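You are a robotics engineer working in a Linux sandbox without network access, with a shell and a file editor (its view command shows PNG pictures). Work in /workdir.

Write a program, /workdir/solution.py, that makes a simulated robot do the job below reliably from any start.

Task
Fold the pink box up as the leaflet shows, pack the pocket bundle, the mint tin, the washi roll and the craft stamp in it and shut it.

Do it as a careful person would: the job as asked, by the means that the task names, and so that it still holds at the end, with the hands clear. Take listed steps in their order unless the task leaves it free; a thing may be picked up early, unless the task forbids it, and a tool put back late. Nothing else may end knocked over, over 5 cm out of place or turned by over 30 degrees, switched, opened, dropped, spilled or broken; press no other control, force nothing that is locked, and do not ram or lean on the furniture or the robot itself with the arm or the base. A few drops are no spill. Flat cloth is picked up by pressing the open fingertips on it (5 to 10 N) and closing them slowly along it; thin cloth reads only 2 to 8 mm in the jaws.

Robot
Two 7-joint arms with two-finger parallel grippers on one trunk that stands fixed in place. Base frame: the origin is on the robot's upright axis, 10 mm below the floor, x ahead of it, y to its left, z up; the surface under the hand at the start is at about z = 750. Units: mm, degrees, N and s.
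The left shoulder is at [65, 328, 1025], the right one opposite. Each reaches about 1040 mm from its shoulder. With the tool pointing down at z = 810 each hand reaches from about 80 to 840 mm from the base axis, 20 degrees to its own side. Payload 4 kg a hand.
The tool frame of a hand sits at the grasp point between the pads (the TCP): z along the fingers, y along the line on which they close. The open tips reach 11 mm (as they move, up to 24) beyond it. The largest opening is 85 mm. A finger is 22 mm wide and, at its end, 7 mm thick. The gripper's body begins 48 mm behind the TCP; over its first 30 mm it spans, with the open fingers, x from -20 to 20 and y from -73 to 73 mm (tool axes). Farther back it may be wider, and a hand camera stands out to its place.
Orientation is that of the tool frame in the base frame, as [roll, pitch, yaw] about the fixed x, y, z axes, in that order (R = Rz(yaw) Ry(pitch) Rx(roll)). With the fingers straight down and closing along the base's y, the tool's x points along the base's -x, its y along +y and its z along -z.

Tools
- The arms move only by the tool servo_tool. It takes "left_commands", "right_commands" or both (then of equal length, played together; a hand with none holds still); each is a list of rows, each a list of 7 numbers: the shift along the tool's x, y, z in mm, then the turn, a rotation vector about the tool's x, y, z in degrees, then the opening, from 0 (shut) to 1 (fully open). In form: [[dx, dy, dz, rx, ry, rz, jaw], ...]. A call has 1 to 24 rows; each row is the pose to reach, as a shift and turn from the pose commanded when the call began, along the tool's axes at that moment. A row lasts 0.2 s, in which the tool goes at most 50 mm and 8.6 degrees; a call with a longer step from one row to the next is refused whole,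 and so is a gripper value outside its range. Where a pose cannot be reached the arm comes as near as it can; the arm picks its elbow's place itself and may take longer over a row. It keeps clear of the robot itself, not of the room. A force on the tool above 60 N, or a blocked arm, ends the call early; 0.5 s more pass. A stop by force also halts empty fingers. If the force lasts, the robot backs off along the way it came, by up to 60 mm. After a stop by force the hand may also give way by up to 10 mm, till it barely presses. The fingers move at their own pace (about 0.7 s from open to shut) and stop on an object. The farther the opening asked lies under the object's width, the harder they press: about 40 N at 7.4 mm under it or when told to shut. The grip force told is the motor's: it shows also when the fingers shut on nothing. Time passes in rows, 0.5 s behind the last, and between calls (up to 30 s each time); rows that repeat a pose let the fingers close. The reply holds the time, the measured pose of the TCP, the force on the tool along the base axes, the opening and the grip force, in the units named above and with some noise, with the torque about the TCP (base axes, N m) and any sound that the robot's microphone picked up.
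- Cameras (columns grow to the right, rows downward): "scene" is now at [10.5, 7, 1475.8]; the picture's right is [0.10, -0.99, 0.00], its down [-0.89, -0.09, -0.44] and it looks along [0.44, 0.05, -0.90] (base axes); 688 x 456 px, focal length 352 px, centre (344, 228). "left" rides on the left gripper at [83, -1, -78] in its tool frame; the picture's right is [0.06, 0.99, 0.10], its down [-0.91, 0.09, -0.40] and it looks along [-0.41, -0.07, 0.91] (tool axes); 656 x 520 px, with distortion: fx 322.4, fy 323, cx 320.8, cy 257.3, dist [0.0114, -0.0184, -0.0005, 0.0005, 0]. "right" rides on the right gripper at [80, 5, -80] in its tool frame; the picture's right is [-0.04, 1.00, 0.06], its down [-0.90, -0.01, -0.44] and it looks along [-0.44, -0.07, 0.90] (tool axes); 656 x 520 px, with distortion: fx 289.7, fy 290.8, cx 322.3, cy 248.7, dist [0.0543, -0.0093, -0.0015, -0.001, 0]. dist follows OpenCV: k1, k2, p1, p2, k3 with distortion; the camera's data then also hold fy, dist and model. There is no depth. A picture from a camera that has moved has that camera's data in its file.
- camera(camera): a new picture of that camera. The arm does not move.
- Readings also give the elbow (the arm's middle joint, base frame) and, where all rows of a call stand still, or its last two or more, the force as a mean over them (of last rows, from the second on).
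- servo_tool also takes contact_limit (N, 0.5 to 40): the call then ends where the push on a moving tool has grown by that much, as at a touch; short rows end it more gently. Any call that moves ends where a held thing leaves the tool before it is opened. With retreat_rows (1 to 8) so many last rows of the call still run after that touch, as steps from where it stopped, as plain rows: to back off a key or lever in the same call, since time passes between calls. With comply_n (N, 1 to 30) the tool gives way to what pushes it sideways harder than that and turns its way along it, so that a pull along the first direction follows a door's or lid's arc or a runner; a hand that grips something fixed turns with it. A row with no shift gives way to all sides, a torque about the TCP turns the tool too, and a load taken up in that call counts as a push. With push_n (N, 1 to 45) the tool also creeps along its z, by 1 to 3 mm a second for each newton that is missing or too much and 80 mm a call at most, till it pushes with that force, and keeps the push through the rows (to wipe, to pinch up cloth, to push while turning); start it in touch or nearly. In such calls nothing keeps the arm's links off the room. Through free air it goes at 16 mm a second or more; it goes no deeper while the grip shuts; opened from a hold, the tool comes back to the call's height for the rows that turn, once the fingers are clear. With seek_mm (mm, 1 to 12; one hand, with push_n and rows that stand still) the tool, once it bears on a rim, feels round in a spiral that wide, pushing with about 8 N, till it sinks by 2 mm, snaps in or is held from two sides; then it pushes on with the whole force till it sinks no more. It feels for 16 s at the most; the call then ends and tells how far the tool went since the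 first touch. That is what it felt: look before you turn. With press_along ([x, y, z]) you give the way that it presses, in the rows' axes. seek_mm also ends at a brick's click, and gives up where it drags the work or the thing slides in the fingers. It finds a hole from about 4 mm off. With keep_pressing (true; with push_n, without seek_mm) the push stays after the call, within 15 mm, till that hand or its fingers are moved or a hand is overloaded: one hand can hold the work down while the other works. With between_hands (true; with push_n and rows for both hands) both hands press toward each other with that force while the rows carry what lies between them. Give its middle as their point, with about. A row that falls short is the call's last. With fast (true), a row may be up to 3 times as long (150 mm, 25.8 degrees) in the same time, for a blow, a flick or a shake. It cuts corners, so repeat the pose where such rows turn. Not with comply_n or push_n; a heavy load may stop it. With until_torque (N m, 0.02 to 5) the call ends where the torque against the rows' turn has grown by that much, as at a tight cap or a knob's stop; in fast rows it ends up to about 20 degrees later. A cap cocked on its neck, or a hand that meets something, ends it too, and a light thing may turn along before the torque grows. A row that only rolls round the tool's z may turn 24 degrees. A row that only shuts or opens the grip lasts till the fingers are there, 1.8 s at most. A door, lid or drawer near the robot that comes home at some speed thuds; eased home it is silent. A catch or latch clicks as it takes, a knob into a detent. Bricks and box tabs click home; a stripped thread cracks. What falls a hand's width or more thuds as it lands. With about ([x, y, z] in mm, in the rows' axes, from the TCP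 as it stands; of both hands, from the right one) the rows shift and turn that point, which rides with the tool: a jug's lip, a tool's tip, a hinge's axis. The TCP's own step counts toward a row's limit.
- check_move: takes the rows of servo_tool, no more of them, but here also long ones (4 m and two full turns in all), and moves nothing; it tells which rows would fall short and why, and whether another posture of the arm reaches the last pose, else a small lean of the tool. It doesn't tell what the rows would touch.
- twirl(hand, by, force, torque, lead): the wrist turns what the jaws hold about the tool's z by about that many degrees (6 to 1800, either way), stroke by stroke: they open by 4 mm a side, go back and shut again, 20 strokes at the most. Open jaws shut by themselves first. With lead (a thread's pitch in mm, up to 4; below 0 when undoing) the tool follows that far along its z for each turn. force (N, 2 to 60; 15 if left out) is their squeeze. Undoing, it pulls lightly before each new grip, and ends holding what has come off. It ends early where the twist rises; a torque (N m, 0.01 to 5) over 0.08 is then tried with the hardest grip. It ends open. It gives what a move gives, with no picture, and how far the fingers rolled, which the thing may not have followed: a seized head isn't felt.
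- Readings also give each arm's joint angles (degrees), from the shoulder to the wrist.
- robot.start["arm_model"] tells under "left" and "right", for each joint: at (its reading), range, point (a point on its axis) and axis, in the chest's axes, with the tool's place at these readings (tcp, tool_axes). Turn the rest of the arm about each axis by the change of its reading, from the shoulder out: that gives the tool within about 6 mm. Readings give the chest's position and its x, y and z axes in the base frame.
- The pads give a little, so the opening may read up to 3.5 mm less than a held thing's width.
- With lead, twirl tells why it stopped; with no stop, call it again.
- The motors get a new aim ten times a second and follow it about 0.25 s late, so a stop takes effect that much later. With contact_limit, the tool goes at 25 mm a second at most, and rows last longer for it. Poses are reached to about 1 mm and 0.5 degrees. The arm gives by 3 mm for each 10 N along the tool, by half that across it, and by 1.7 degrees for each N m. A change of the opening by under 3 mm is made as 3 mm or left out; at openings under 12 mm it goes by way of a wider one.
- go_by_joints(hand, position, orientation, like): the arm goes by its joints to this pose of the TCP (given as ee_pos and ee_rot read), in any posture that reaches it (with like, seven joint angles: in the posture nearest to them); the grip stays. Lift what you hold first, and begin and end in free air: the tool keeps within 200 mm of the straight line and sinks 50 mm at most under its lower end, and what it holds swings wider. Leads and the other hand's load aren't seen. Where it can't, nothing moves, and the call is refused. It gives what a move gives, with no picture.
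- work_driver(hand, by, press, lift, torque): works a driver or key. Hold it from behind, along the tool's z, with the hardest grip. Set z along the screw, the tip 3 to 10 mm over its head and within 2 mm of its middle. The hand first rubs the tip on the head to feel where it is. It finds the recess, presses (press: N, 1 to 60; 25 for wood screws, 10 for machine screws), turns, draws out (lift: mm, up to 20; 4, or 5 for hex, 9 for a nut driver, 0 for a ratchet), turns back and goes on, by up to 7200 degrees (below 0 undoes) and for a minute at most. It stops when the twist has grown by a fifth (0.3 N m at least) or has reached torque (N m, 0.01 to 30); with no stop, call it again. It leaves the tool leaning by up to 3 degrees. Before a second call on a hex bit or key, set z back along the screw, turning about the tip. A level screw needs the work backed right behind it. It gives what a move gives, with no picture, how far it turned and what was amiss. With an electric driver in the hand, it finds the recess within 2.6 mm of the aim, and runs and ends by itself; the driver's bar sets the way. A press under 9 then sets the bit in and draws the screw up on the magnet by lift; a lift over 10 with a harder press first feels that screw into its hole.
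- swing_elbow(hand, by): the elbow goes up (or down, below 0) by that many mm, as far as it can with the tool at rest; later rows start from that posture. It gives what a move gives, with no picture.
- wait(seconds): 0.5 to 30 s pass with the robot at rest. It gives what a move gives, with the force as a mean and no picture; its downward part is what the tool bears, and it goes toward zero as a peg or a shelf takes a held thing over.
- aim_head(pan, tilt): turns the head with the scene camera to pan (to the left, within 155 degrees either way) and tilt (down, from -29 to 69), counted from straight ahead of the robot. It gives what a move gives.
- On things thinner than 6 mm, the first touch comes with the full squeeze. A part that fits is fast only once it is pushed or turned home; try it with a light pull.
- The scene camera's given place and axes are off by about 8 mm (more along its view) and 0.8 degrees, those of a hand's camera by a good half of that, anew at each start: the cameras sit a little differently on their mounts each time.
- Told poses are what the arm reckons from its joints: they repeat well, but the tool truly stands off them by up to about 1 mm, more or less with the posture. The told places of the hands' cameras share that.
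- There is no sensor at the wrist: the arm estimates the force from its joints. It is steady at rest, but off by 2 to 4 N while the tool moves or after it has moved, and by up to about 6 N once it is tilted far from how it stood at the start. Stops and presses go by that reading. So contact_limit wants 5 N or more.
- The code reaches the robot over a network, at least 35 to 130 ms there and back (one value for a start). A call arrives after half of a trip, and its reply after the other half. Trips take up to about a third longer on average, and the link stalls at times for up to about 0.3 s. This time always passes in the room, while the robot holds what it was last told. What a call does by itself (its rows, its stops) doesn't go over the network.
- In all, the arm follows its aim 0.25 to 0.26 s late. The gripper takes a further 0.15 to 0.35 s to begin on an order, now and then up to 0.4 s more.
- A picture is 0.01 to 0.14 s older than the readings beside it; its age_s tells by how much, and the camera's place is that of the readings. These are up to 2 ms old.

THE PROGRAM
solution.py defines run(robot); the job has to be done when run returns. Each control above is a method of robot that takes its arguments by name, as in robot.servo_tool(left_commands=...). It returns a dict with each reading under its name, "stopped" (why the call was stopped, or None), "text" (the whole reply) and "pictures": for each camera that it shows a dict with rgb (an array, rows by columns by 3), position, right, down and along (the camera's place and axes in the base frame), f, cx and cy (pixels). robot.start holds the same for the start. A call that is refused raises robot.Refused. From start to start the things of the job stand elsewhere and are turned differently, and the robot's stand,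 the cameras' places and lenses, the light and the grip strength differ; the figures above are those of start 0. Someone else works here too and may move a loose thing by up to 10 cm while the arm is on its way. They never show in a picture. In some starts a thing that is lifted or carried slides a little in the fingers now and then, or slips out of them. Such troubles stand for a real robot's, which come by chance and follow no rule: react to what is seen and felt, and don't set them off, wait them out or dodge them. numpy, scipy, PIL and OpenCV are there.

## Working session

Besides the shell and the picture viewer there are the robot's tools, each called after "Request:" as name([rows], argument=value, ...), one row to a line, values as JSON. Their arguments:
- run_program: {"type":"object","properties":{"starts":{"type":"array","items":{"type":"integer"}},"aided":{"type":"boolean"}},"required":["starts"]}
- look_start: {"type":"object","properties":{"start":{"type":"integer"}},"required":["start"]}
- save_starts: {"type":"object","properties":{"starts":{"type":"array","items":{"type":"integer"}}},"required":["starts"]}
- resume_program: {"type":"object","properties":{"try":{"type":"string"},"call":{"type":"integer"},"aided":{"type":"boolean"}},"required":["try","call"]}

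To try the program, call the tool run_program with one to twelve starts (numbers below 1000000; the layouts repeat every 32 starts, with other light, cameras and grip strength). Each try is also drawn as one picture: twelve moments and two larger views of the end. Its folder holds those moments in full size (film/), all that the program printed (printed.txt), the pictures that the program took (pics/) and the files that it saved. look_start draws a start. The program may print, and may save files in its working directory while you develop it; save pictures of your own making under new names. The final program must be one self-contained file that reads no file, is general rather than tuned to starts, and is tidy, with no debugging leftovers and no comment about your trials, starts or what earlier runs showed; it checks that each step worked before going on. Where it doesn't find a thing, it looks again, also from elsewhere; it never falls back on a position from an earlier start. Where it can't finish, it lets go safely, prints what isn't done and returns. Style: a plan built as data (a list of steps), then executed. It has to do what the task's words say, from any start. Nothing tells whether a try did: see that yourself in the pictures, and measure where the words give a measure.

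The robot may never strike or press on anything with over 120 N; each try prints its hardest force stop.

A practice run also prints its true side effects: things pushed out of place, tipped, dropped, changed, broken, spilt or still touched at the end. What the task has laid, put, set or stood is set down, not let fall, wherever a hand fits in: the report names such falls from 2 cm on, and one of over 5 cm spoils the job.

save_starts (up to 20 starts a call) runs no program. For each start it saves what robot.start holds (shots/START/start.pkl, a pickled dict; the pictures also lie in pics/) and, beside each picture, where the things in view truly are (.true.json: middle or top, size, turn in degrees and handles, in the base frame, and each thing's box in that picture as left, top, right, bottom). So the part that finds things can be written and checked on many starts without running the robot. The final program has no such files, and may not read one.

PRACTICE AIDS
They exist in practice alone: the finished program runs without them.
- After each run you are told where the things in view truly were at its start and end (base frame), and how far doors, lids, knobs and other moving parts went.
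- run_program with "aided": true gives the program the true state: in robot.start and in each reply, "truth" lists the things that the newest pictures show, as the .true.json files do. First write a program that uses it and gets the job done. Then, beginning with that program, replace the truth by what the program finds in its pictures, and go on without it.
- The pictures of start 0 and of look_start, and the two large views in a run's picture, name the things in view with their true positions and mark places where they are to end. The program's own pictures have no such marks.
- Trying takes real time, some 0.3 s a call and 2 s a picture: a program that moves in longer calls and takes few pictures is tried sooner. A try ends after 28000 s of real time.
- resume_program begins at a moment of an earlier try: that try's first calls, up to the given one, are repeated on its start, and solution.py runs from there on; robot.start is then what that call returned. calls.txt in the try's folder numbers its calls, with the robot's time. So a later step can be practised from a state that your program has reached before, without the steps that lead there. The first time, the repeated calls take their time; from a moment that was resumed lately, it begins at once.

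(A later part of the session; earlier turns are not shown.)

Request:
run_program(starts=[225,15,20,21,22,24,25,26,28,29], aided=true)

```text
start 225: the program ran to its end; ended at 892 s after 471 calls; force stops 0; side effects: none; picture: runs/064_start225/film.png
truly, at the start (base frame, mm): pink box middle [500.0, -233.0, 733.0], turned 175.0 degrees; pocket bundle middle [634.0, 112.0, 740.0], turned 150.0 degrees; pink box inside top [500.0, -235.0, 734.0], turned 175.0 degrees; mint tin middle [549.0, 152.0, 742.0], turned -10.0 degrees; washi roll middle [578.0, 209.0, 741.0], turned 1.0 degrees; craft stamp middle [660.0, 173.0, 741.0], turned 116.0 degrees; pink box front wall middle [509.0, -133.0, 733.0], turned to -0.0 degrees (shut 90.0, open 0.0); pink box wall top middle [512.0, -105.0, 733.0], turned to -0.0 degrees (shut 90.0, open 0.0); pink box left side middle [606.0, -243.0, 733.0], turned to -0.0 degrees (shut 90.0, open 0.0); pink box inner wall middle [514.0, -77.0, 733.0], turned to 0.0 degrees (shut 90.0, open 0.0); pink box left front ear middle [615.0, -141.0, 733.0], turned to -0.0 degrees (shut 90.0, open 0.0); pink box right side middle [394.0, -224.0, 733.0], turned to -0.0 degrees (shut 90.0, open 0.0); pink box right front ear middle [404.0, -122.0, 733.0], turned to -0.0 degrees (shut 90.0, open 0.0); pink box back wall middle [491.0, -334.0, 733.0], turned to -0.0 degrees (shut 90.0, open 0.0); pink box left back ear middle [597.0, -343.0, 733.0], turned to 0.0 degrees (shut 90.0, open 0.0); pink box right back ear middle [386.0, -324.0, 733.0], turned to 0.0 degrees (shut 90.0, open 0.0)
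truly, at the end (base frame, mm): pink box middle [526.0, -50.0, 733.0], turned 179.0 degrees; pocket bundle middle [557.0, -30.0, 743.0], turned 179.0 degrees; pink box inside top [526.0, -51.0, 734.0], turned 179.0 degrees; mint tin middle [493.0, -32.0, 745.0], turned -17.0 degrees; washi roll middle [555.0, -88.0, 744.0], turned 1.0 degrees; craft stamp middle [487.0, -87.0, 744.0], turned -92.0 degrees; pink box right side middle [444.0, -49.0, 758.0], turned to 89.7 degrees (shut 90.0, open 0.0); pink box right lid wing middle [447.0, -202.0, 832.0], turned to 90.2 degrees (shut 90.0, open 0.0); pink box right back ear middle [471.0, -122.0, 758.0], turned to 90.1 degrees (shut 90.0, open 0.0); pink box right front ear middle [474.0, 24.0, 758.0], turned to 89.6 degrees (shut 90.0, open 0.0); pink box back wall middle [525.0, -144.0, 750.0], turned to 43.2 degrees (shut 90.0, open 0.0); pink box lid middle [524.0, -214.0, 816.0], turned to 0.3 degrees (shut 90.0, open 0.0); pink box wall top middle [527.0, 24.0, 782.0], turned to 91.1 degrees (shut 90.0, open 0.0); pink box inner wall middle [527.0, 20.0, 758.0], turned to 88.1 degrees (shut 90.0, open 0.0); pink box front wall middle [527.0, 27.0, 758.0], turned to 89.4 degrees (shut 90.0, open 0.0); pink box left back ear middle [579.0, -123.0, 758.0], turned to 91.4 degrees (shut 90.0, open 0.0)
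truly, parts that move: pink box front wall turns from 90 (shut) to 0 (open) degrees: -0 at the start, -0.1 to 91.6 on the way, 89.4 at the end; pink box wall top turns from 90 (shut) to 0 (open) degrees: -0 at the start, -0.1 to 94.2 on the way, 91.1 at the end; pink box left side turns from 90 (shut) to 0 (open) degrees: -0 at the start, -0 to 143 on the way, 89.7 at the end; pink box inner wall turns from 90 (shut) to 0 (open) degrees: 0 at the start, 0 to 123.4 on the way, 88.1 at the end; pink box left front ear turns from 90 (shut) to 0 (open) degrees: -0 at the start, -19.1 to 157.8 on the way, 89.6 at the end; pink box right side turns from 90 (shut) to 0 (open) degrees: -0 at the start, -0 to 144.5 on the way, 89.7 at the end; pink box right front ear turns from 90 (shut) to 0 (open) degrees: -0 at the start, -23.4 to 160.6 on the way, 89.6 at the end; pink box back wall turns from 90 (shut) to 0 (open) degrees: -0 at the start, -0.1 to 90.5 on the way, 43.2 at the end

start 15: the program ran to its end; ended at 931 s after 494 calls; force stops 0; side effects: pocket bundle was let fall 4 cm into its place; mint tin was let fall 2 cm into its place; washi roll was let fall 4 cm into its place; picture: runs/064_start15/film.png
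truly, at the start (base frame, mm): pink box middle [402.0, -129.0, 733.0], turned -159.0 degrees; pocket bundle middle [386.0, 137.0, 740.0], turned -85.0 degrees; pink box inside top [402.0, -131.0, 735.0], turned -159.0 degrees; mint tin middle [379.0, 240.0, 742.0], turned 20.0 degrees; washi roll middle [456.0, 228.0, 742.0], turned -48.0 degrees; craft stamp middle [459.0, 99.0, 742.0], turned -10.0 degrees; pink box left side middle [501.0, -91.0, 733.0], turned to -0.0 degrees (shut 90.0, open 0.0); pink box back wall middle [439.0, -224.0, 733.0], turned to -0.0 degrees (shut 90.0, open 0.0); pink box front wall middle [365.0, -35.0, 733.0], turned to -0.0 degrees (shut 90.0, open 0.0); pink box left back ear middle [537.0, -184.0, 733.0], turned to 0.0 degrees (shut 90.0, open 0.0); pink box left front ear middle [463.0, 5.0, 733.0], turned to -0.0 degrees (shut 90.0, open 0.0); pink box wall top middle [355.0, -9.0, 733.0], turned to -0.0 degrees (shut 90.0, open 0.0); pink box right side middle [303.0, -168.0, 733.0], turned to -0.0 degrees (shut 90.0, open 0.0); pink box inner wall middle [345.0, 17.0, 733.0], turned to 0.0 degrees (shut 90.0, open 0.0); pink box right back ear middle [340.0, -262.0, 733.0], turned to 0.0 degrees (shut 90.0, open 0.0); pink box right front ear middle [266.0, -73.0, 733.0], turned to -0.0 degrees (shut 90.0, open 0.0)
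truly, at the end (base frame, mm): pink box middle [459.0, -58.0, 733.0], turned -177.0 degrees; pocket bundle middle [462.0, -26.0, 758.0], turned -10.0 degrees; pink box inside top [459.0, -60.0, 735.0], turned -177.0 degrees; mint tin middle [417.0, 53.0, 742.0], turned -3.0 degrees; washi roll middle [476.0, 69.0, 753.0], turned -69.0 degrees; craft stamp middle [459.0, 99.0, 742.0], turned -11.0 degrees; pink box left front ear middle [507.0, 18.0, 758.0], turned to 89.6 degrees (shut 90.0, open 0.0); pink box wall top middle [455.0, 15.0, 782.0], turned to 90.6 degrees (shut 90.0, open 0.0); pink box left side middle [540.0, -54.0, 758.0], turned to 89.7 degrees (shut 90.0, open 0.0); pink box front wall middle [455.0, 19.0, 758.0], turned to 89.4 degrees (shut 90.0, open 0.0); pink box inner wall middle [455.0, 11.0, 758.0], turned to 88.5 degrees (shut 90.0, open 0.0); pink box right front ear middle [402.0, 12.0, 758.0], turned to 89.6 degrees (shut 90.0, open 0.0); pink box left back ear middle [517.0, -128.0, 758.0], turned to 91.3 degrees (shut 90.0, open 0.0); pink box lid flap middle [470.0, -265.0, 884.0], turned to 72.2 degrees (shut 90.0, open 0.0); pink box left lid wing middle [542.0, -207.0, 832.0], turned to 95.6 degrees (shut 90.0, open 0.0); pink box right side middle [377.0, -63.0, 758.0], turned to 89.7 degrees (shut 90.0, open 0.0)
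truly, parts that move: pink box left side turns from 90 (shut) to 0 (open) degrees: -0 at the start, -0 to 143.7 on the way, 89.7 at the end; pink box back wall turns from 90 (shut) to 0 (open) degrees: -0 at the start, -0.1 to 90.5 on the way, 43.4 at the end; pink box front wall turns from 90 (shut) to 0 (open) degrees: -0 at the start, -0.1 to 92 on the way, 89.4 at the end; pink box left back ear turns from 90 (shut) to 0 (open) degrees: 0 at the start, -21.1 to 159.4 on the way, 91.3 at the end; pink box left front ear turns from 90 (shut) to 0 (open) degrees: -0 at the start, -21.1 to 156.6 on the way, 89.6 at the end; pink box wall top turns from 90 (shut) to 0 (open) degrees: -0 at the start, -0 to 93.9 on the way, 90.6 at the end; pink box right side turns from 90 (shut) to 0 (open) degrees: -0 at the start, -0 to 144.1 on the way, 89.7 at the end; pink box inner wall turns from 90 (shut) to 0 (open) degrees: 0 at the start, 0 to 121.9 on the way, 88.5 at the end

start 20: the program ran to its end; ended at 1027 s after 533 calls; force stops 0; side effects: craft stamp was let fall 4 cm into its place; picture: runs/064_start20/film.png
truly, at the start (base frame, mm): pink box middle [447.0, -158.0, 732.0], turned -170.0 degrees; pocket bundle middle [391.0, 189.0, 740.0], turned 92.0 degrees; pink box inside top [448.0, -160.0, 733.0], turned -170.0 degrees; mint tin middle [520.0, 134.0, 740.0], turned -40.0 degrees; washi roll middle [393.0, 102.0, 739.0], turned 13.0 degrees; craft stamp middle [511.0, 237.0, 740.0], turned 80.0 degrees; pink box left side middle [552.0, -139.0, 732.0], turned to -0.0 degrees (shut 90.0, open 0.0); pink box left back ear middle [569.0, -238.0, 732.0], turned to 0.0 degrees (shut 90.0, open 0.0); pink box back wall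 middle [465.0, -258.0, 732.0], turned to -0.0 degrees (shut 90.0, open 0.0); pink box left front ear middle [534.0, -38.0, 732.0], turned to -0.0 degrees (shut 90.0, open 0.0); pink box front wall middle [429.0, -58.0, 732.0], turned to -0.0 degrees (shut 90.0, open 0.0); pink box wall top middle [425.0, -31.0, 732.0], turned to -0.0 degrees (shut 90.0, open 0.0); pink box right side middle [343.0, -177.0, 732.0], turned to -0.0 degrees (shut 90.0, open 0.0); pink box left lid wing middle [577.0, -338.0, 732.0], turned to 0.0 degrees (shut 90.0, open 0.0); pink box lid middle [482.0, -352.0, 732.0], turned to 0.0 degrees (shut 90.0, open 0.0); pink box right back ear middle [361.0, -276.0, 732.0], turned to 0.0 degrees (shut 90.0, open 0.0)
truly, at the end (base frame, mm): pink box middle [453.0, -60.0, 732.0], turned 179.0 degrees; pocket bundle middle [391.0, 189.0, 740.0], turned 92.0 degrees; pink box inside top [453.0, -62.0, 733.0], turned 179.0 degrees; mint tin middle [418.0, -43.0, 743.0], turned -45.0 degrees; washi roll middle [484.0, -98.0, 742.0], turned 14.0 degrees; craft stamp middle [412.0, -19.0, 762.0], turned 80.0 degrees; pink box left front ear middle [507.0, 12.0, 756.0], turned to 89.6 degrees (shut 90.0, open 0.0); pink box wall top middle [455.0, 13.0, 781.0], turned to 90.8 degrees (shut 90.0, open 0.0); pink box left side middle [535.0, -62.0, 756.0], turned to 89.7 degrees (shut 90.0, open 0.0); pink box front wall middle [455.0, 17.0, 756.0], turned to 89.4 degrees (shut 90.0, open 0.0); pink box inner wall middle [455.0, 9.0, 756.0], turned to 88.4 degrees (shut 90.0, open 0.0); pink box right front ear middle [402.0, 14.0, 756.0], turned to 89.6 degrees (shut 90.0, open 0.0); pink box left back ear middle [506.0, -134.0, 756.0], turned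 to 90.6 degrees (shut 90.0, open 0.0); pink box lid flap middle [450.0, -267.0, 882.0], turned to 71.1 degrees (shut 90.0, open 0.0); leaflet middle [813.0, -89.0, 863.0], turned -78.0 degrees; pink box right side middle [372.0, -59.0, 756.0], turned to 89.7 degrees (shut 90.0, open 0.0)
truly, parts that move: pink box left side turns from 90 (shut) to 0 (open) degrees: -0 at the start, -0 to 144.5 on the way, 89.7 at the end; pink box left back ear turns from 90 (shut) to 0 (open) degrees: 0 at the start, -23.3 to 159 on the way, 90.6 at the end; pink box back wall turns from 90 (shut) to 0 (open) degrees: -0 at the start, -0.1 to 43.4 on the way, 43.4 at the end; pink box left front ear turns from 90 (shut) to 0 (open) degrees: -0 at the start, -23.3 to 158.4 on the way, 89.6 at the end; pink box front wall turns from 90 (shut) to 0 (open) degrees: -0 at the start, -0.1 to 92.3 on the way, 89.4 at the end; pink box wall top turns from 90 (shut) to 0 (open) degrees: -0 at the start, -0 to 94 on the way, 90.8 at the end; pink box right side turns from 90 (shut) to 0 (open) degrees: -0 at the start, -0 to 144.2 on the way, 89.7 at the end; pink box left lid wing turns from 90 (shut) to 0 (open) degrees: 0 at the start, 0 to 164.9 on the way, 95.2 at the end

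start 21: the program ran to its end; ended at 813 s after 450 calls; force stops 0; side effects: none; picture: runs/064_start21/film.png
truly, at the start (base frame, mm): pink box middle [416.0, -172.0, 747.0], turned 177.0 degrees; pocket bundle middle [392.0, 211.0, 755.0], turned 126.0 degrees; pink box inside top [416.0, -174.0, 749.0], turned 177.0 degrees; mint tin middle [368.0, 126.0, 757.0], turned 10.0 degrees; washi roll middle [523.0, 84.0, 755.0], turned 19.0 degrees; craft stamp middle [487.0, 272.0, 756.0], turned 93.0 degrees; pink box left front ear middle [527.0, -75.0, 747.0], turned to -0.0 degrees (shut 90.0, open 0.0); pink box left side middle [522.0, -177.0, 747.0], turned to -0.0 degrees (shut 90.0, open 0.0); pink box front wall middle [421.0, -71.0, 747.0], turned to -0.0 degrees (shut 90.0, open 0.0); pink box wall top middle [423.0, -43.0, 747.0], turned to -0.0 degrees (shut 90.0, open 0.0); pink box inner wall middle [424.0, -15.0, 747.0], turned to 0.0 degrees (shut 90.0, open 0.0); leaflet middle [774.0, -195.0, 879.0], turned -104.0 degrees; pink box left back ear middle [517.0, -278.0, 747.0], turned to 0.0 degrees (shut 90.0, open 0.0); pink box back wall middle [411.0, -273.0, 747.0], turned to -0.0 degrees (shut 90.0, open 0.0); pink box right front ear middle [315.0, -64.0, 747.0], turned to -0.0 degrees (shut 90.0, open 0.0); pink box right side middle [310.0, -167.0, 747.0], turned to -0.0 degrees (shut 90.0, open 0.0)
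truly, at the end (base frame, mm): pink box middle [408.0, -84.0, 747.0], turned -178.0 degrees; pocket bundle middle [437.0, -64.0, 758.0], turned 170.0 degrees; pink box inside top [408.0, -86.0, 749.0], turned -178.0 degrees; mint tin middle [373.0, -69.0, 760.0], turned 11.0 degrees; washi roll middle [438.0, -121.0, 758.0], turned -61.0 degrees; craft stamp middle [369.0, -122.0, 759.0], turned 91.0 degrees; pink box right side middle [326.0, -87.0, 772.0], turned to 89.7 degrees (shut 90.0, open 0.0); pink box right lid wing middle [337.0, -240.0, 846.0], turned to 95.6 degrees (shut 90.0, open 0.0); pink box right back ear middle [356.0, -159.0, 772.0], turned to 90.0 degrees (shut 90.0, open 0.0); pink box right front ear middle [353.0, -12.0, 772.0], turned to 89.6 degrees (shut 90.0, open 0.0); pink box back wall middle [411.0, -178.0, 764.0], turned to 43.4 degrees (shut 90.0, open 0.0); pink box wall top middle [405.0, -11.0, 796.0], turned to 91.0 degrees (shut 90.0, open 0.0); pink box lid middle [413.0, -248.0, 831.0], turned to 0.4 degrees (shut 90.0, open 0.0); pink box inner wall middle [405.0, -14.0, 772.0], turned to 88.2 degrees (shut 90.0, open 0.0); pink box front wall middle [405.0, -7.0, 772.0], turned to 89.4 degrees (shut 90.0, open 0.0); pink box left back ear middle [464.0, -155.0, 772.0], turned to 91.1 degrees (shut 90.0, open 0.0)
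truly, parts that move: pink box left front ear turns from 90 (shut) to 0 (open) degrees: -0 at the start, -21 to 157.6 on the way, 89.6 at the end; pink box left side turns from 90 (shut) to 0 (open) degrees: -0 at the start, -0 to 143.7 on the way, 89.7 at the end; pink box front wall turns from 90 (shut) to 0 (open) degrees: -0 at the start, -0.1 to 93.5 on the way, 89.4 at the end; pink box wall top turns from 90 (shut) to 0 (open) degrees: -0 at the start, -0.1 to 94 on the way, 91 at the end; pink box inner wall turns from 90 (shut) to 0 (open) degrees: 0 at the start, 0 to 122.4 on the way, 88.2 at the end; pink box left back ear turns from 90 (shut) to 0 (open) degrees: 0 at the start, -21 to 159.9 on the way, 91.1 at the end; pink box back wall turns from 90 (shut) to 0 (open) degrees: -0 at the start, -0.1 to 90.5 on the way, 43.4 at the end; pink box right front ear turns from 90 (shut) to 0 (open) degrees: -0 at the start, -19.1 to 159.7 on the way, 89.6 at the end

start 22: the program ran to its end; ended at 860 s after 458 calls; force stops 0; side effects: none; picture: runs/064_start22/film.png
truly, at the start (base frame, mm): pink box middle [467.0, -257.0, 738.0], turned -160.0 degrees; pocket bundle middle [568.0, 218.0, 746.0], turned 97.0 degrees; pink box inside top [467.0, -259.0, 739.0], turned -160.0 degrees; mint tin middle [567.0, 91.0, 746.0], turned 19.0 degrees; washi roll middle [458.0, 91.0, 745.0], turned -10.0 degrees; craft stamp middle [505.0, 218.0, 746.0], turned 68.0 degrees; pink box left side middle [566.0, -220.0, 738.0], turned to -0.0 degrees (shut 90.0, open 0.0); pink box front wall middle [431.0, -162.0, 738.0], turned to -0.0 degrees (shut 90.0, open 0.0); pink box left front ear middle [530.0, -124.0, 738.0], turned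 to -0.0 degrees (shut 90.0, open 0.0); pink box wall top middle [421.0, -136.0, 738.0], turned to -0.0 degrees (shut 90.0, open 0.0); pink box inner wall middle [412.0, -111.0, 738.0], turned to 0.0 degrees (shut 90.0, open 0.0); pink box back wall middle [502.0, -352.0, 738.0], turned to -0.0 degrees (shut 90.0, open 0.0); pink box left back ear middle [601.0, -315.0, 738.0], turned to 0.0 degrees (shut 90.0, open 0.0); pink box right side middle [367.0, -295.0, 738.0], turned to -0.0 degrees (shut 90.0, open 0.0); pink box right front ear middle [331.0, -199.0, 738.0], turned to -0.0 degrees (shut 90.0, open 0.0); pink box right back ear middle [403.0, -389.0, 738.0], turned to 0.0 degrees (shut 90.0, open 0.0)
truly, at the end (base frame, mm): pink box middle [447.0, -71.0, 738.0], turned 174.0 degrees; pocket bundle middle [481.0, -56.0, 749.0], turned 173.0 degrees; pink box inside top [447.0, -73.0, 739.0], turned 174.0 degrees; mint tin middle [415.0, -52.0, 749.0], turned 22.0 degrees; washi roll middle [472.0, -113.0, 748.0], turned 1.0 degrees; craft stamp middle [405.0, -105.0, 749.0], turned 84.0 degrees; pink box right side middle [366.0, -63.0, 762.0], turned to 89.7 degrees (shut 90.0, open 0.0); pink box right lid wing middle [358.0, -217.0, 836.0], turned to 98.2 degrees (shut 90.0, open 0.0); pink box right back ear middle [386.0, -138.0, 762.0], turned to 91.3 degrees (shut 90.0, open 0.0); pink box right front ear middle [403.0, 7.0, 762.0], turned to 89.6 degrees (shut 90.0, open 0.0); pink box back wall middle [438.0, -165.0, 755.0], turned to 43.4 degrees (shut 90.0, open 0.0); pink box lid middle [431.0, -235.0, 821.0], turned to 0.3 degrees (shut 90.0, open 0.0); pink box wall top middle [455.0, 2.0, 787.0], turned to 90.6 degrees (shut 90.0,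 open 0.0); pink box inner wall middle [454.0, -2.0, 762.0], turned to 88.6 degrees (shut 90.0, open 0.0); pink box front wall middle [455.0, 5.0, 762.0], turned to 89.4 degrees (shut 90.0, open 0.0); pink box left back ear middle [494.0, -150.0, 762.0], turned to 90.3 degrees (shut 90.0, open 0.0)
truly, parts that move: pink box left side turns from 90 (shut) to 0 (open) degrees: -0 at the start, -0 to 144.3 on the way, 89.7 at the end; pink box front wall turns from 90 (shut) to 0 (open) degrees: -0 at the start, -0.1 to 92.1 on the way, 89.4 at the end; pink box left front ear turns from 90 (shut) to 0 (open) degrees: -0 at the start, -22.8 to 158.9 on the way, 89.6 at the end; pink box wall top turns from 90 (shut) to 0 (open) degrees: -0 at the start, -0.1 to 93.9 on the way, 90.6 at the end; pink box inner wall turns from 90 (shut) to 0 (open) degrees: 0 at the start, 0 to 121.5 on the way, 88.6 at the end; pink box back wall turns from 90 (shut) to 0 (open) degrees: -0 at the start, -0.1 to 90.5 on the way, 43.4 at the end; pink box left back ear turns from 90 (shut) to 0 (open) degrees: 0 at the start, -22.8 to 158.5 on the way, 90.3 at the end; pink box right side turns from 90 (shut) to 0 (open) degrees: -0 at the start, -0 to 144.5 on the way, 89.7 at the end

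start 24: the program ran to its end; ended at 884 s after 476 calls; force stops 0; side effects: swap bundle was dropped, not set down; pocket bundle was let fall 5 cm into its place; picture: runs/064_start24/film.png
truly, at the start (base frame, mm): pink box middle [439.0, -307.0, 751.0], turned -175.0 degrees; pocket bundle middle [384.0, 89.0, 759.0], turned -67.0 degrees; pink box inside top [439.0, -308.0, 752.0], turned -175.0 degrees; mint tin middle [469.0, 164.0, 760.0], turned -9.0 degrees; washi roll middle [383.0, 189.0, 758.0], turned 40.0 degrees; craft stamp middle [498.0, 66.0, 759.0], turned -135.0 degrees; pink box left front ear middle [535.0, -195.0, 751.0], turned to -0.0 degrees (shut 90.0, open 0.0); pink box front wall middle [430.0, -206.0, 751.0], turned to -0.0 degrees (shut 90.0, open 0.0); pink box left side middle [544.0, -298.0, 751.0], turned to -0.0 degrees (shut 90.0, open 0.0); pink box wall top middle [427.0, -178.0, 751.0], turned to -0.0 degrees (shut 90.0, open 0.0); pink box inner wall middle [425.0, -151.0, 751.0], turned to 0.0 degrees (shut 90.0, open 0.0); pink box right front ear middle [324.0, -214.0, 751.0], turned to -0.0 degrees (shut 90.0, open 0.0); pink box left back ear middle [553.0, -398.0, 751.0], turned to 0.0 degrees (shut 90.0, open 0.0); pink box back wall middle [447.0, -408.0, 751.0], turned to -0.0 degrees (shut 90.0, open 0.0); pink box right side middle [333.0, -316.0, 751.0], turned to -0.0 degrees (shut 90.0, open 0.0); leaflet middle [749.0, -312.0, 882.0], turned -99.0 degrees
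truly, at the end (base frame, mm): pink box middle [410.0, -110.0, 751.0], turned -176.0 degrees; pocket bundle middle [440.0, -92.0, 762.0], turned 3.0 degrees; pink box inside top [410.0, -112.0, 752.0], turned -176.0 degrees; mint tin middle [376.0, -97.0, 763.0], turned 28.0 degrees; washi roll middle [442.0, -146.0, 761.0], turned -29.0 degrees; craft stamp middle [410.0, -60.0, 794.0], turned -83.0 degrees; pink box left front ear middle [457.0, -33.0, 776.0], turned to 89.6 degrees (shut 90.0, open 0.0); pink box left side middle [491.0, -104.0, 776.0], turned to 89.7 degrees (shut 90.0, open 0.0); pink box lid flap middle [424.0, -318.0, 901.0], turned to 71.8 degrees (shut 90.0, open 0.0); pink box wall top middle [405.0, -37.0, 800.0], turned to 91.2 degrees (shut 90.0, open 0.0); pink box front wall middle [404.0, -33.0, 776.0], turned to 89.4 degrees (shut 90.0, open 0.0); pink box inner wall middle [405.0, -40.0, 776.0], turned to 88.0 degrees (shut 90.0, open 0.0); pink box left back ear middle [468.0, -179.0, 776.0], turned to 90.4 degrees (shut 90.0, open 0.0); pink box right front ear middle [352.0, -40.0, 776.0], turned to 89.6 degrees (shut 90.0, open 0.0); pink box right lid wing middle [345.0, -269.0, 849.0], turned to 96.5 degrees (shut 90.0, open 0.0); pink box left lid wing middle [497.0, -258.0, 849.0], turned to 89.7 degrees (shut 90.0, open 0.0)
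truly, parts that move: pink box left front ear turns from 90 (shut) to 0 (open) degrees: -0 at the start, -21.8 to 164.4 on the way, 89.6 at the end; pink box front wall turns from 90 (shut) to 0 (open) degrees: -0 at the start, -0.1 to 92.2 on the way, 89.4 at the end; pink box left side turns from 90 (shut) to 0 (open) degrees: -0 at the start, -0 to 144 on the way, 89.7 at the end; pink box wall top turns from 90 (shut) to 0 (open) degrees: -0 at the start, -0 to 94.3 on the way, 91.2 at the end; pink box inner wall turns from 90 (shut) to 0 (open) degrees: 0 at the start, 0 to 122.7 on the way, 88 at the end; pink box right front ear turns from 90 (shut) to 0 (open) degrees: -0 at the start, -22.7 to 160.2 on the way, 89.6 at the end; pink box left back ear turns from 90 (shut) to 0 (open) degrees: 0 at the start, -21.8 to 158.9 on the way, 90.4 at the end; pink box back wall turns from 90 (shut) to 0 (open) degrees: -0 at the start, -0.1 to 90.5 on the way, 43 at the end

start 25: the program ran to its end; ended at 864 s after 458 calls; force stops 0; side effects: none; picture: runs/064_start25/film.png
truly, at the start (base frame, mm): pink box middle [465.0, -213.0, 741.0], turned 145.0 degrees; pocket bundle middle [503.0, 210.0, 750.0], turned -97.0 degrees; pink box inside top [464.0, -214.0, 743.0], turned 145.0 degrees; mint tin middle [419.0, 222.0, 751.0], turned 15.0 degrees; washi roll middle [522.0, 69.0, 749.0], turned -6.0 degrees; craft stamp middle [390.0, 101.0, 750.0], turned 98.0 degrees; pink box front wall middle [523.0, -130.0, 741.0], turned to -0.0 degrees (shut 90.0, open 0.0); pink box wall top middle [539.0, -107.0, 741.0], turned to -0.0 degrees (shut 90.0, open 0.0); pink box inner wall middle [555.0, -85.0, 741.0], turned to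 0.0 degrees (shut 90.0, open 0.0); pink box left front ear middle [611.0, -190.0, 741.0], turned to -0.0 degrees (shut 90.0, open 0.0); pink box left side middle [551.0, -274.0, 741.0], turned to -0.0 degrees (shut 90.0, open 0.0); pink box right front ear middle [438.0, -68.0, 741.0], turned to -0.0 degrees (shut 90.0, open 0.0); pink box right side middle [378.0, -151.0, 741.0], turned to -0.0 degrees (shut 90.0, open 0.0); pink box back wall middle [406.0, -295.0, 741.0], turned to -0.0 degrees (shut 90.0, open 0.0); pink box left back ear middle [493.0, -356.0, 741.0], turned to 0.0 degrees (shut 90.0, open 0.0); leaflet middle [747.0, -313.0, 873.0], turned -105.0 degrees
truly, at the end (base frame, mm): pink box middle [435.0, -85.0, 741.0], turned 175.0 degrees; pocket bundle middle [470.0, -70.0, 753.0], turned -6.0 degrees; pink box inside top [435.0, -86.0, 743.0], turned 175.0 degrees; mint tin middle [404.0, -65.0, 754.0], turned 16.0 degrees; washi roll middle [462.0, -125.0, 752.0], turned -6.0 degrees; craft stamp middle [394.0, -117.0, 753.0], turned 84.0 degrees; pink box right side middle [354.0, -77.0, 766.0], turned to 89.7 degrees (shut 90.0, open 0.0); pink box right lid wing middle [347.0, -231.0, 840.0], turned to 96.1 degrees (shut 90.0, open 0.0); pink box right back ear middle [375.0, -153.0, 766.0], turned to 90.0 degrees (shut 90.0, open 0.0); pink box right front ear middle [390.0, -7.0, 766.0], turned to 89.6 degrees (shut 90.0, open 0.0); pink box back wall middle [427.0, -179.0, 758.0], turned to 43.4 degrees (shut 90.0, open 0.0); pink box lid middle [420.0, -248.0, 825.0], turned to 0.3 degrees (shut 90.0, open 0.0); pink box wall top middle [442.0, -11.0, 790.0], turned to 91.2 degrees (shut 90.0, open 0.0); pink box inner wall middle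 [441.0, -15.0, 766.0], turned to 88.0 degrees (shut 90.0, open 0.0); pink box front wall middle [442.0, -8.0, 766.0], turned to 89.4 degrees (shut 90.0, open 0.0); pink box left back ear middle [483.0, -162.0, 766.0], turned to 91.6 degrees (shut 90.0, open 0.0)
truly, parts that move: pink box front wall turns from 90 (shut) to 0 (open) degrees: -0 at the start, -0.1 to 93.6 on the way, 89.4 at the end; pink box wall top turns from 90 (shut) to 0 (open) degrees: -0 at the start, -0.1 to 94.4 on the way, 91.2 at the end; pink box inner wall turns from 90 (shut) to 0 (open) degrees: 0 at the start, 0 to 122.1 on the way, 88 at the end; pink box left front ear turns from 90 (shut) to 0 (open) degrees: -0 at the start, -19 to 159.2 on the way, 89.6 at the end; pink box left side turns from 90 (shut) to 0 (open) degrees: -0 at the start, -0 to 143 on the way, 89.7 at the end; pink box right front ear turns from 90 (shut) to 0 (open) degrees: -0 at the start, -20.7 to 158.1 on the way, 89.6 at the end; pink box right side turns from 90 (shut) to 0 (open) degrees: -0 at the start, -0 to 143.5 on the way, 89.7 at the end; pink box back wall turns from 90 (shut) to 0 (open) degrees: -0 at the start, -0.1 to 90.5 on the way, 43.4 at the end

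start 26: the program ran to its end; ended at 953 s after 507 calls; force stops 0; side effects: swap stamp was dropped, not set down; craft stamp was let fall 5 cm into its place; picture: runs/064_start26/film.png
truly, at the start (base frame, mm): pink box middle [468.0, -2.0, 750.0], turned -162.0 degrees; pocket bundle middle [533.0, 327.0, 758.0], turned -67.0 degrees; pink box inside top [468.0, -3.0, 752.0], turned -162.0 degrees; mint tin middle [485.0, 252.0, 759.0], turned 30.0 degrees; washi roll middle [436.0, 322.0, 758.0], turned -16.0 degrees; craft stamp middle [429.0, 230.0, 759.0], turned 91.0 degrees; pink box back wall middle [499.0, -98.0, 750.0], turned to -0.0 degrees (shut 90.0, open 0.0); pink box right side middle [367.0, -34.0, 750.0], turned to -0.0 degrees (shut 90.0, open 0.0); pink box right back ear middle [398.0, -130.0, 750.0], turned to 0.0 degrees (shut 90.0, open 0.0); pink box left side middle [569.0, 31.0, 750.0], turned to -0.0 degrees (shut 90.0, open 0.0); pink box left back ear middle [600.0, -65.0, 750.0], turned to 0.0 degrees (shut 90.0, open 0.0); pink box lid middle [528.0, -189.0, 750.0], turned to 0.0 degrees (shut 90.0, open 0.0); pink box front wall middle [437.0, 95.0, 750.0], turned to -0.0 degrees (shut 90.0, open 0.0); pink box right lid wing middle [438.0, -222.0, 750.0], turned to 0.0 degrees (shut 90.0, open 0.0); pink box right front ear middle [335.0, 63.0, 750.0], turned to -0.0 degrees (shut 90.0, open 0.0); pink box wall top middle [428.0, 121.0, 750.0], turned to -0.0 degrees (shut 90.0, open 0.0)
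truly, at the end (base frame, mm): pink box middle [449.0, 20.0, 750.0], turned -174.0 degrees; pocket bundle middle [475.0, 40.0, 761.0], turned 11.0 degrees; pink box inside top [449.0, 18.0, 752.0], turned -174.0 degrees; mint tin middle [415.0, 33.0, 762.0], turned 69.0 degrees; washi roll middle [484.0, -15.0, 761.0], turned -14.0 degrees; craft stamp middle [450.0, 157.0, 763.0], turned 124.0 degrees; pink box wall top middle [441.0, 93.0, 799.0], turned to 90.7 degrees (shut 90.0, open 0.0); pink box front wall middle [441.0, 96.0, 775.0], turned to 89.4 degrees (shut 90.0, open 0.0); pink box inner wall middle [441.0, 89.0, 775.0], turned to 88.4 degrees (shut 90.0, open 0.0); pink box left front ear middle [493.0, 98.0, 775.0], turned to 89.6 degrees (shut 90.0, open 0.0); pink box left side middle [530.0, 29.0, 775.0], turned to 89.7 degrees (shut 90.0, open 0.0); pink box right side middle [368.0, 10.0, 775.0], turned to 89.7 degrees (shut 90.0, open 0.0); pink box left back ear middle [511.0, -46.0, 775.0], turned to 91.3 degrees (shut 90.0, open 0.0); pink box right back ear middle [404.0, -58.0, 775.0], turned to 91.5 degrees (shut 90.0, open 0.0); pink box back wall middle [460.0, -74.0, 767.0], turned to 43.4 degrees (shut 90.0, open 0.0); pink box lid flap middle [472.0, -186.0, 901.0], turned to 72.6 degrees (shut 90.0, open 0.0)
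truly, parts that move: pink box back wall turns from 90 (shut) to 0 (open) degrees: -0 at the start, -0.1 to 90.6 on the way, 43.4 at the end; pink box right side turns from 90 (shut) to 0 (open) degrees: -0 at the start, -0 to 142.3 on the way, 89.7 at the end; pink box right back ear turns from 90 (shut) to 0 (open) degrees: 0 at the start, -17.4 to 159 on the way, 91.5 at the end; pink box left side turns from 90 (shut) to 0 (open) degrees: -0 at the start, -0 to 144 on the way, 89.7 at the end; pink box left back ear turns from 90 (shut) to 0 (open) degrees: 0 at the start, -21.9 to 159.4 on the way, 91.3 at the end; pink box lid turns from 90 (shut) to 0 (open) degrees: 0 at the start, -0.4 to 14.4 on the way, 0.3 at the end; pink box front wall turns from 90 (shut) to 0 (open) degrees: -0 at the start, -0 to 92.7 on the way, 89.4 at the end; pink box right lid wing turns from 90 (shut) to 0 (open) degrees: 0 at the start, 0 to 162.6 on the way, 94.3 at the end

start 28: the program ran to its end; ended at 882 s after 477 calls; force stops 0; side effects: swap bundle was dropped, not set down; picture: runs/064_start28/film.png
truly, at the start (base frame, mm): pink box middle [444.0, -238.0, 739.0], turned 172.0 degrees; pocket bundle middle [332.0, 21.0, 747.0], turned -80.0 degrees; pink box inside top [443.0, -239.0, 741.0], turned 172.0 degrees; mint tin middle [496.0, 53.0, 748.0], turned -20.0 degrees; washi roll middle [330.0, 184.0, 746.0], turned 4.0 degrees; craft stamp middle [473.0, 130.0, 748.0], turned 65.0 degrees; pink box left side middle [549.0, -252.0, 739.0], turned to -0.0 degrees (shut 90.0, open 0.0); leaflet middle [717.0, -195.0, 870.0], turned -95.0 degrees; pink box front wall middle [457.0, -137.0, 739.0], turned to -0.0 degrees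 (shut 90.0, open 0.0); pink box left front ear middle [562.0, -151.0, 739.0], turned to -0.0 degrees (shut 90.0, open 0.0); pink box wall top middle [461.0, -110.0, 739.0], turned to -0.0 degrees (shut 90.0, open 0.0); pink box inner wall middle [465.0, -83.0, 739.0], turned to 0.0 degrees (shut 90.0, open 0.0); pink box left back ear middle [535.0, -352.0, 739.0], turned to 0.0 degrees (shut 90.0, open 0.0); pink box back wall middle [430.0, -338.0, 739.0], turned to -0.0 degrees (shut 90.0, open 0.0); pink box right side middle [338.0, -223.0, 739.0], turned to -0.0 degrees (shut 90.0, open 0.0); pink box right front ear middle [352.0, -122.0, 739.0], turned to -0.0 degrees (shut 90.0, open 0.0)
truly, at the end (base frame, mm): pink box middle [373.0, -124.0, 739.0], turned -177.0 degrees; pocket bundle middle [351.0, -77.0, 763.0], turned 2.0 degrees; pink box inside top [373.0, -126.0, 741.0], turned -177.0 degrees; mint tin middle [399.0, 90.0, 748.0], turned -11.0 degrees; washi roll middle [406.0, -157.0, 749.0], turned 19.0 degrees; craft stamp middle [338.0, -162.0, 751.0], turned -86.0 degrees; pink box right side middle [292.0, -129.0, 764.0], turned to 89.7 degrees (shut 90.0, open 0.0); pink box right back ear middle [324.0, -200.0, 764.0], turned to 91.0 degrees (shut 90.0, open 0.0); pink box right lid wing middle [308.0, -283.0, 837.0], turned to 96.9 degrees (shut 90.0, open 0.0); pink box right front ear middle [317.0, -54.0, 764.0], turned to 89.6 degrees (shut 90.0, open 0.0); pink box back wall middle [379.0, -219.0, 756.0], turned to 42.8 degrees (shut 90.0, open 0.0); pink box lid middle [383.0, -289.0, 821.0], turned to 0.2 degrees (shut 90.0, open 0.0); pink box wall top middle [369.0, -51.0, 788.0], turned to 90.9 degrees (shut 90.0, open 0.0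); pink box inner wall middle [369.0, -55.0, 764.0], turned to 88.3 degrees (shut 90.0, open 0.0); pink box front wall middle [369.0, -48.0, 764.0], turned to 89.4 degrees (shut 90.0, open 0.0); pink box left back ear middle [432.0, -194.0, 764.0], turned to 90.0 degrees (shut 90.0, open 0.0)
truly, parts that move: pink box left side turns from 90 (shut) to 0 (open) degrees: -0 at the start, -0 to 144.9 on the way, 89.7 at the end; pink box front wall turns from 90 (shut) to 0 (open) degrees: -0 at the start, -0.1 to 93 on the way, 89.4 at the end; pink box left front ear turns from 90 (shut) to 0 (open) degrees: -0 at the start, -24.5 to 159.7 on the way, 89.6 at the end; pink box wall top turns from 90 (shut) to 0 (open) degrees: -0 at the start, -0.1 to 94.3 on the way, 90.9 at the end; pink box inner wall turns from 90 (shut) to 0 (open) degrees: 0 at the start, 0 to 122.4 on the way, 88.3 at the end; pink box left back ear turns from 90 (shut) to 0 (open) degrees: 0 at the start, -24.5 to 158 on the way, 90 at the end; pink box back wall turns from 90 (shut) to 0 (open) degrees: -0 at the start, -0.1 to 43.5 on the way, 42.8 at the end; pink box right side turns from 90 (shut) to 0 (open) degrees: -0 at the start, -0 to 143.8 on the way, 89.7 at the end

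start 29: the program ran to its end; ended at 928 s after 482 calls; force stops 0; side effects: swap bundle was dropped, not set down; swap tape was dropped, not set down; pocket bundle was let fall 5 cm into its place; mint tin was let fall 2 cm into its place; washi roll was let fall 7 cm into its place; craft stamp was let fall 4 cm into its place; picture: runs/064_start29/film.png
truly, at the start (base frame, mm): pink box middle [482.0, -221.0, 751.0], turned -172.0 degrees; pocket bundle middle [516.0, 86.0, 758.0], turned 132.0 degrees; pink box inside top [483.0, -222.0, 752.0], turned -172.0 degrees; mint tin middle [391.0, 212.0, 758.0], turned 4.0 degrees; washi roll middle [413.0, 89.0, 758.0], turned -27.0 degrees; craft stamp middle [468.0, 205.0, 759.0], turned 113.0 degrees; pink box back wall middle [496.0, -321.0, 751.0], turned to -0.0 degrees (shut 90.0, open 0.0); pink box right side middle [377.0, -235.0, 751.0], turned to -0.0 degrees (shut 90.0, open 0.0); pink box right back ear middle [391.0, -335.0, 751.0], turned to 0.0 degrees (shut 90.0, open 0.0); pink box left side middle [588.0, -207.0, 751.0], turned to -0.0 degrees (shut 90.0, open 0.0); pink box left back ear middle [601.0, -307.0, 751.0], turned to 0.0 degrees (shut 90.0, open 0.0); pink box front wall middle [469.0, -120.0, 751.0], turned to -0.0 degrees (shut 90.0, open 0.0); pink box lid middle [509.0, -416.0, 751.0], turned to 0.0 degrees (shut 90.0, open 0.0); pink box right lid wing middle [414.0, -432.0, 751.0], turned to 0.0 degrees (shut 90.0, open 0.0); pink box right front ear middle [364.0, -133.0, 751.0], turned to -0.0 degrees (shut 90.0, open 0.0); pink box wall top middle [465.0, -93.0, 751.0], turned to -0.0 degrees (shut 90.0, open 0.0)
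truly, at the end (base frame, mm): pink box middle [467.0, -87.0, 751.0], turned -175.0 degrees; pocket bundle middle [490.0, -72.0, 761.0], turned -178.0 degrees; pink box inside top [467.0, -89.0, 752.0], turned -175.0 degrees; mint tin middle [430.0, -75.0, 761.0], turned -40.0 degrees; washi roll middle [503.0, -124.0, 761.0], turned -29.0 degrees; craft stamp middle [400.0, -69.0, 783.0], turned -85.0 degrees; pink box left front ear middle [513.0, -10.0, 775.0], turned to 89.6 degrees (shut 90.0, open 0.0); pink box left side middle [549.0, -80.0, 775.0], turned to 89.7 degrees (shut 90.0, open 0.0); pink box wall top middle [461.0, -14.0, 800.0], turned to 90.9 degrees (shut 90.0, open 0.0); pink box inner wall middle [461.0, -18.0, 775.0], turned to 88.3 degrees (shut 90.0, open 0.0); pink box front wall middle [461.0, -11.0, 775.0], turned to 89.4 degrees (shut 90.0, open 0.0); pink box left back ear middle [527.0, -155.0, 775.0], turned to 91.6 degrees (shut 90.0, open 0.0); pink box lid flap middle [485.0, -293.0, 901.0], turned to 72.5 degrees (shut 90.0, open 0.0); pink box right front ear middle [409.0, -19.0, 775.0], turned to 89.6 degrees (shut 90.0, open 0.0); pink box left lid wing middle [555.0, -234.0, 849.0], turned to 96.7 degrees (shut 90.0, open 0.0); pink box back wall middle [475.0, -181.0, 768.0], turned to 43.3 degrees (shut 90.0, open 0.0)
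truly, parts that move: pink box back wall turns from 90 (shut) to 0 (open) degrees: -0 at the start, -0.1 to 90.5 on the way, 43.3 at the end; pink box right side turns from 90 (shut) to 0 (open) degrees: -0 at the start, -0 to 142.8 on the way, 89.7 at the end; pink box right back ear turns from 90 (shut) to 0 (open) degrees: 0 at the start, -18.6 to 158.5 on the way, 90.2 at the end; pink box left side turns from 90 (shut) to 0 (open) degrees: -0 at the start, -0 to 143.7 on the way, 89.7 at the end; pink box left back ear turns from 90 (shut) to 0 (open) degrees: 0 at the start, -21.2 to 160.2 on the way, 91.6 at the end; pink box front wall turns from 90 (shut) to 0 (open) degrees: -0 at the start, -0.1 to 91.6 on the way, 89.4 at the end; pink box lid turns from 90 (shut) to 0 (open) degrees: 0 at the start, -0.5 to 13.9 on the way, 0.3 at the end; pink box right lid wing turns from 90 (shut) to 0 (open) degrees: 0 at the start, 0 to 166.9 on the way, 89.4 at the end
```

```bash
cd /workdir && for d in $(ls -dv runs/064_*); do echo "--- $d"; awk '/^== [0-9]/{k=$2} k>=20' $d/log.txt | grep -v '^    \.\|^done\|^  look\|^  thing\|^==' | awk '/^TRUE/{if(!d)next; if($0==last)next; last=$0} /^DROP/{d=1} {print}' | sed 's/pocket //;s/mint //;s/craft //;s/washi //' | cut -c1-110; done; dev/L -f 64 | awk -F: '/^---/||$1<20' | grep -v "held thing" | head -40; dev/L 64.20 18 | tail -12
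```

```text
--- runs/064_start15
DROP bundle row 15 at [17,35,94]
pack bundle dev drop
TRUE bundle [5,30,26] yaw -12 tilt 90
pack bundle the pocket bundle isn't seen
GAVE UP bundle
TRUE tin [-67,299,10] yaw 18 tilt 0
DROP tin row 9 at [-31,135,77]
pack tin dev drop
TRUE tin [-27,139,24] yaw 18 tilt 45
pack tin the mint tin isn't seen
GAVE UP tin
TRUE roll [9,284,10] yaw -50 tilt 0
DROP roll row 10 at [7,110,94]
pack roll dev drop
TRUE roll [22,124,21] yaw -71 tilt 37
not there: roll 416
not there: roll 420
not there: roll 424
not there: roll 428
not there: roll 432
not there: roll 436
pack roll the washi roll isn't in its place
not there: roll 443
not there: roll 447
not there: roll 451
not there: roll 455
not there: roll 459
not there: roll 463
pack roll the washi roll isn't in its place
GAVE UP roll
TRUE stamp [7,155,10] yaw -13 tilt 0
pack stamp the craft stamp isn't seen
GAVE UP stamp
--- runs/064_start20
not there: bundle 341
not there: bundle 345
not there: bundle 349
not there: bundle 353
not there: bundle 357
not there: bundle 361
pack bundle the pocket bundle isn't in its place
not there: bundle 368
not there: bundle 372
not there: bundle 376
not there: bundle 380
not there: bundle 384
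not there: bundle 388
pack bundle the pocket bundle isn't in its place
not there: bundle 395
not there: bundle 399
not there: bundle 403
not there: bundle 407
not there: bundle 411
not there: bundle 415
pack bundle the pocket bundle isn't in its place
GAVE UP bundle
DROP tin row 3 at [48,155,61]
pack tin dev drop
TRUE tin [49,178,10] yaw -42 tilt 0
TRUE tin [-35,15,13] yaw -44 tilt 0
TRUE roll [-64,160,9] yaw 14 tilt 0
DROP roll row 4 at [-53,135,78]
pack roll dev drop
TRUE roll [-56,136,9] yaw 18 tilt 0
TRUE roll [31,-38,12] yaw 16 tilt 0
TRUE stamp [49,298,10] yaw 82 tilt 0
TRUE stamp [49,298,10] yaw 83 tilt 0
TRUE stamp [50,297,10] yaw 82 tilt 0
TRUE stamp [51,297,10] yaw 82 tilt 0
DROP stamp row 16 at [-19,5,96]
pack stamp dev drop
TRUE stamp [-43,38,32] yaw 82 tilt 167
pack stamp the craft stamp isn't seen
GAVE UP stamp
--- runs/064_start21
DROP bundle row 19 at [31,12,94]
pack bundle dev drop
TRUE bundle [29,17,12] yaw 169 tilt 0
TRUE tin [-38,208,11] yaw 9 tilt 0
DROP tin row 4 at [-25,135,59]
pack tin dev drop
TRUE tin [-27,160,11] yaw 11 tilt 0
TRUE tin [-34,14,14] yaw 10 tilt 0
TRUE roll [119,164,9] yaw 18 tilt 0
DROP roll row 8 at [70,70,95]
pack roll dev drop
TRUE roll [92,122,9] yaw -62 tilt 180
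TRUE roll [29,-39,12] yaw -62 tilt 180
TRUE stamp [87,353,10] yaw 92 tilt 0
DROP stamp row 8 at [49,201,62]
pack stamp dev drop
TRUE stamp [47,216,10] yaw 88 tilt 0
TRUE stamp [-40,-38,13] yaw 90 tilt 0
--- runs/064_start22
DROP bundle row 9 at [38,135,78]
pack bundle dev drop
TRUE bundle [40,138,10] yaw 100 tilt 0
TRUE bundle [32,18,13] yaw 179 tilt 0
TRUE tin [102,173,10] yaw 25 tilt 0
DROP tin row 5 at [78,135,94]
pack tin dev drop
TRUE tin [78,136,10] yaw 30 tilt 0
TRUE tin [-33,16,13] yaw 28 tilt 0
TRUE roll [-6,163,9] yaw -4 tilt 0
DROP roll row 9 at [10,48,95]
pack roll dev drop
TRUE roll [6,136,9] yaw 5 tilt 180
TRUE roll [29,-38,12] yaw 7 tilt 180
TRUE stamp [25,294,10] yaw 74 tilt 0
DROP stamp row 5 at [17,203,62]
pack stamp dev drop
TRUE stamp [15,232,10] yaw 65 tilt 0
TRUE stamp [-38,-37,13] yaw 90 tilt 0
--- runs/064_start24
DROP bundle row 15 at [31,12,94]
pack bundle dev drop
TRUE bundle [30,30,13] yaw -10 tilt 0
TRUE bundle [31,16,13] yaw 0 tilt 0
TRUE tin [75,270,11] yaw -12 tilt 0
DROP tin row 7 at [37,135,60]
pack tin dev drop
TRUE tin [46,144,11] yaw 26 tilt 0
TRUE tin [-33,15,14] yaw 25 tilt 0
TRUE roll [-10,301,9] yaw 37 tilt 0
DROP roll row 14 at [10,48,95]
pack roll dev drop
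TRUE roll [4,137,9] yaw -32 tilt 180
TRUE roll [30,-38,12] yaw -32 tilt 180
TRUE stamp [98,171,10] yaw -138 tilt 0
DROP stamp row 10 at [16,39,96]
pack stamp dev drop
TRUE stamp [3,50,45] yaw -86 tilt 93
pack stamp the craft stamp isn't seen
GAVE UP stamp
--- runs/064_start25
DROP bundle row 6 at [22,182,60]
pack bundle dev drop
TRUE bundle [23,200,10] yaw -87 tilt 0
TRUE bundle [32,17,13] yaw 0 tilt 0
TRUE tin [-47,303,11] yaw 21 tilt 0
DROP tin row 7 at [-24,159,60]
pack tin dev drop
TRUE tin [-17,144,11] yaw 3 tilt 0
TRUE tin [-34,15,14] yaw 22 tilt 0
TRUE roll [71,160,9] yaw 0 tilt 0
DROP roll row 5 at [59,135,95]
pack roll dev drop
TRUE roll [59,137,9] yaw 0 tilt 0
TRUE roll [30,-38,12] yaw 0 tilt 0
TRUE stamp [-65,180,10] yaw 103 tilt 0
DROP stamp row 5 at [-48,135,96]
pack stamp dev drop
TRUE stamp [-50,134,10] yaw 80 tilt 0
TRUE stamp [-39,-37,13] yaw 90 tilt 0
--- runs/064_start26
DROP bundle row 7 at [61,158,60]
pack bundle dev drop
TRUE bundle [70,180,22] yaw -71 tilt 23
not there: bundle 356
not there: bundle 360
not there: bundle 364
TRUE bundle [26,17,13] yaw 4 tilt 0
TRUE tin [60,227,11] yaw 24 tilt 0
DROP tin row 4 at [42,158,59]
pack tin dev drop
TRUE tin [44,168,11] yaw 24 tilt 0
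TRUE tin [-33,16,14] yaw 63 tilt 0
TRUE roll [21,301,10] yaw -22 tilt 0
DROP roll row 12 at [14,86,94]
pack roll dev drop
TRUE roll [15,101,10] yaw -20 tilt 0
TRUE roll [30,-38,13] yaw -20 tilt 0
TRUE stamp [2,211,11] yaw 85 tilt 0
DROP stamp row 8 at [-3,113,96]
pack stamp dev drop
TRUE stamp [15,136,15] yaw 118 tilt 90
not there: stamp 457
not there: stamp 461
not there: stamp 465
not there: stamp 469
not there: stamp 473
not there: stamp 477
pack stamp the craft stamp isn't in its place
not there: stamp 484
not there: stamp 488
not there: stamp 492
not there: stamp 496
not there: stamp 500
not there: stamp 504
pack stamp the craft stamp isn't in its place
GAVE UP stamp
--- runs/064_start28
DROP bundle row 11 at [9,57,95]
pack bundle dev drop
TRUE bundle [-20,46,26] yaw -2 tilt 90
pack bundle the pocket bundle isn't seen
GAVE UP bundle
TRUE tin [134,167,11] yaw -24 tilt 0
DROP tin row 9 at [38,74,94]
pack tin dev drop
TRUE tin [43,210,11] yaw -15 tilt 0
pack tin something is in its way
TRUE tin [42,210,11] yaw -15 tilt 0
pack tin something is in its way
GAVE UP tin
TRUE roll [-23,309,9] yaw 0 tilt 0
DROP roll row 13 at [3,70,95]
pack roll dev drop
TRUE roll [-2,120,9] yaw 12 tilt 180
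TRUE roll [32,-38,12] yaw 14 tilt 180
TRUE stamp [122,242,11] yaw 60 tilt 0
DROP stamp row 11 at [29,70,96]
pack stamp dev drop
TRUE stamp [42,115,11] yaw 111 tilt 0
TRUE stamp [-37,-36,14] yaw -89 tilt 0
--- runs/064_start29
DROP bundle row 10 at [36,47,94]
pack bundle dev drop
TRUE bundle [22,12,12] yaw -182 tilt 180
pack bundle the pocket bundle isn't seen
GAVE UP bundle
TRUE tin [-54,303,9] yaw 0 tilt 0
DROP tin row 12 at [-27,86,94]
pack tin dev drop
TRUE tin [-23,108,9] yaw -5 tilt 0
TRUE tin [-35,15,12] yaw -44 tilt 0
TRUE roll [-40,180,9] yaw -32 tilt 0
DROP roll row 14 at [25,-38,94]
pack roll dev drop
TRUE roll [33,-41,12] yaw -33 tilt 0
TRUE stamp [23,290,10] yaw 109 tilt 0
DROP stamp row 26 at [-24,-3,96]
pack stamp dev drop
TRUE stamp [-66,22,34] yaw -89 tilt 111
not there: stamp 442
not there: stamp 448
not there: stamp 460
TRUE stamp [-66,22,34] yaw -90 tilt 111
pack stamp the craft stamp isn't seen
GAVE UP stamp
--- runs/064_start225
DROP bundle row 5 at [87,135,95]
pack bundle dev drop
TRUE bundle [86,136,9] yaw 164 tilt 0
TRUE bundle [30,19,12] yaw 180 tilt 0
TRUE tin [19,201,11] yaw -9 tilt 0
DROP tin row 6 at [13,135,94]
pack tin dev drop
TRUE tin [13,134,11] yaw -4 tilt 0
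TRUE tin [-33,16,14] yaw -16 tilt 0
TRUE roll [47,259,10] yaw 2 tilt 0
DROP roll row 8 at [24,135,78]
pack roll dev drop
TRUE roll [21,137,10] yaw 3 tilt 0
TRUE roll [30,-38,13] yaw 3 tilt 0
TRUE stamp [127,226,10] yaw 119 tilt 0
DROP stamp row 5 at [87,153,62]
pack stamp dev drop
TRUE stamp [97,170,10] yaw 122 tilt 0
TRUE stamp [142,129,10] yaw 121 tilt 0
TRUE stamp [-39,-39,13] yaw -91 tilt 0
--- 064_start15
--- 064_start20
--- 064_start21
--- 064_start22
--- 064_start24
--- 064_start25
--- 064_start26
--- 064_start28
--- 064_start29
--- 064_start225
    .321 
    .322 r[-82.2,-161.8,110.4] F[0,0,-1] g50.4 bw=18 
    .323 r[-20.1,-300.5,169.5] F[-1,1,-0] 
  look #326 t=559 [455,-60,730]-1.6 s0.98 e[1.3,0.2,-0.2,-0.6] back wall=17/18
    .327 r[-4.2,-231.9,27.7] F[1,-0,1] l=-0 
    .328 r[-1.2,-70.8,143.2] F[1,-3,-1] l=9 
    .329 r[-0.5,-64.8,130.0] F[2,-3,-1] g14.4 l=14 
    .330 
    .331 r[0.6,-289.9,90.4] F[2,-1,-0] bw=43 
    .332 r[-19.7,-300.7,169.6] F[-0,1,0] 
  look #335 t=590 [455,-60,730]-1.4 s0.98 e[1.4,0.1,-0.2,-0.4] back wall=41/43
done: raise the back wall
```

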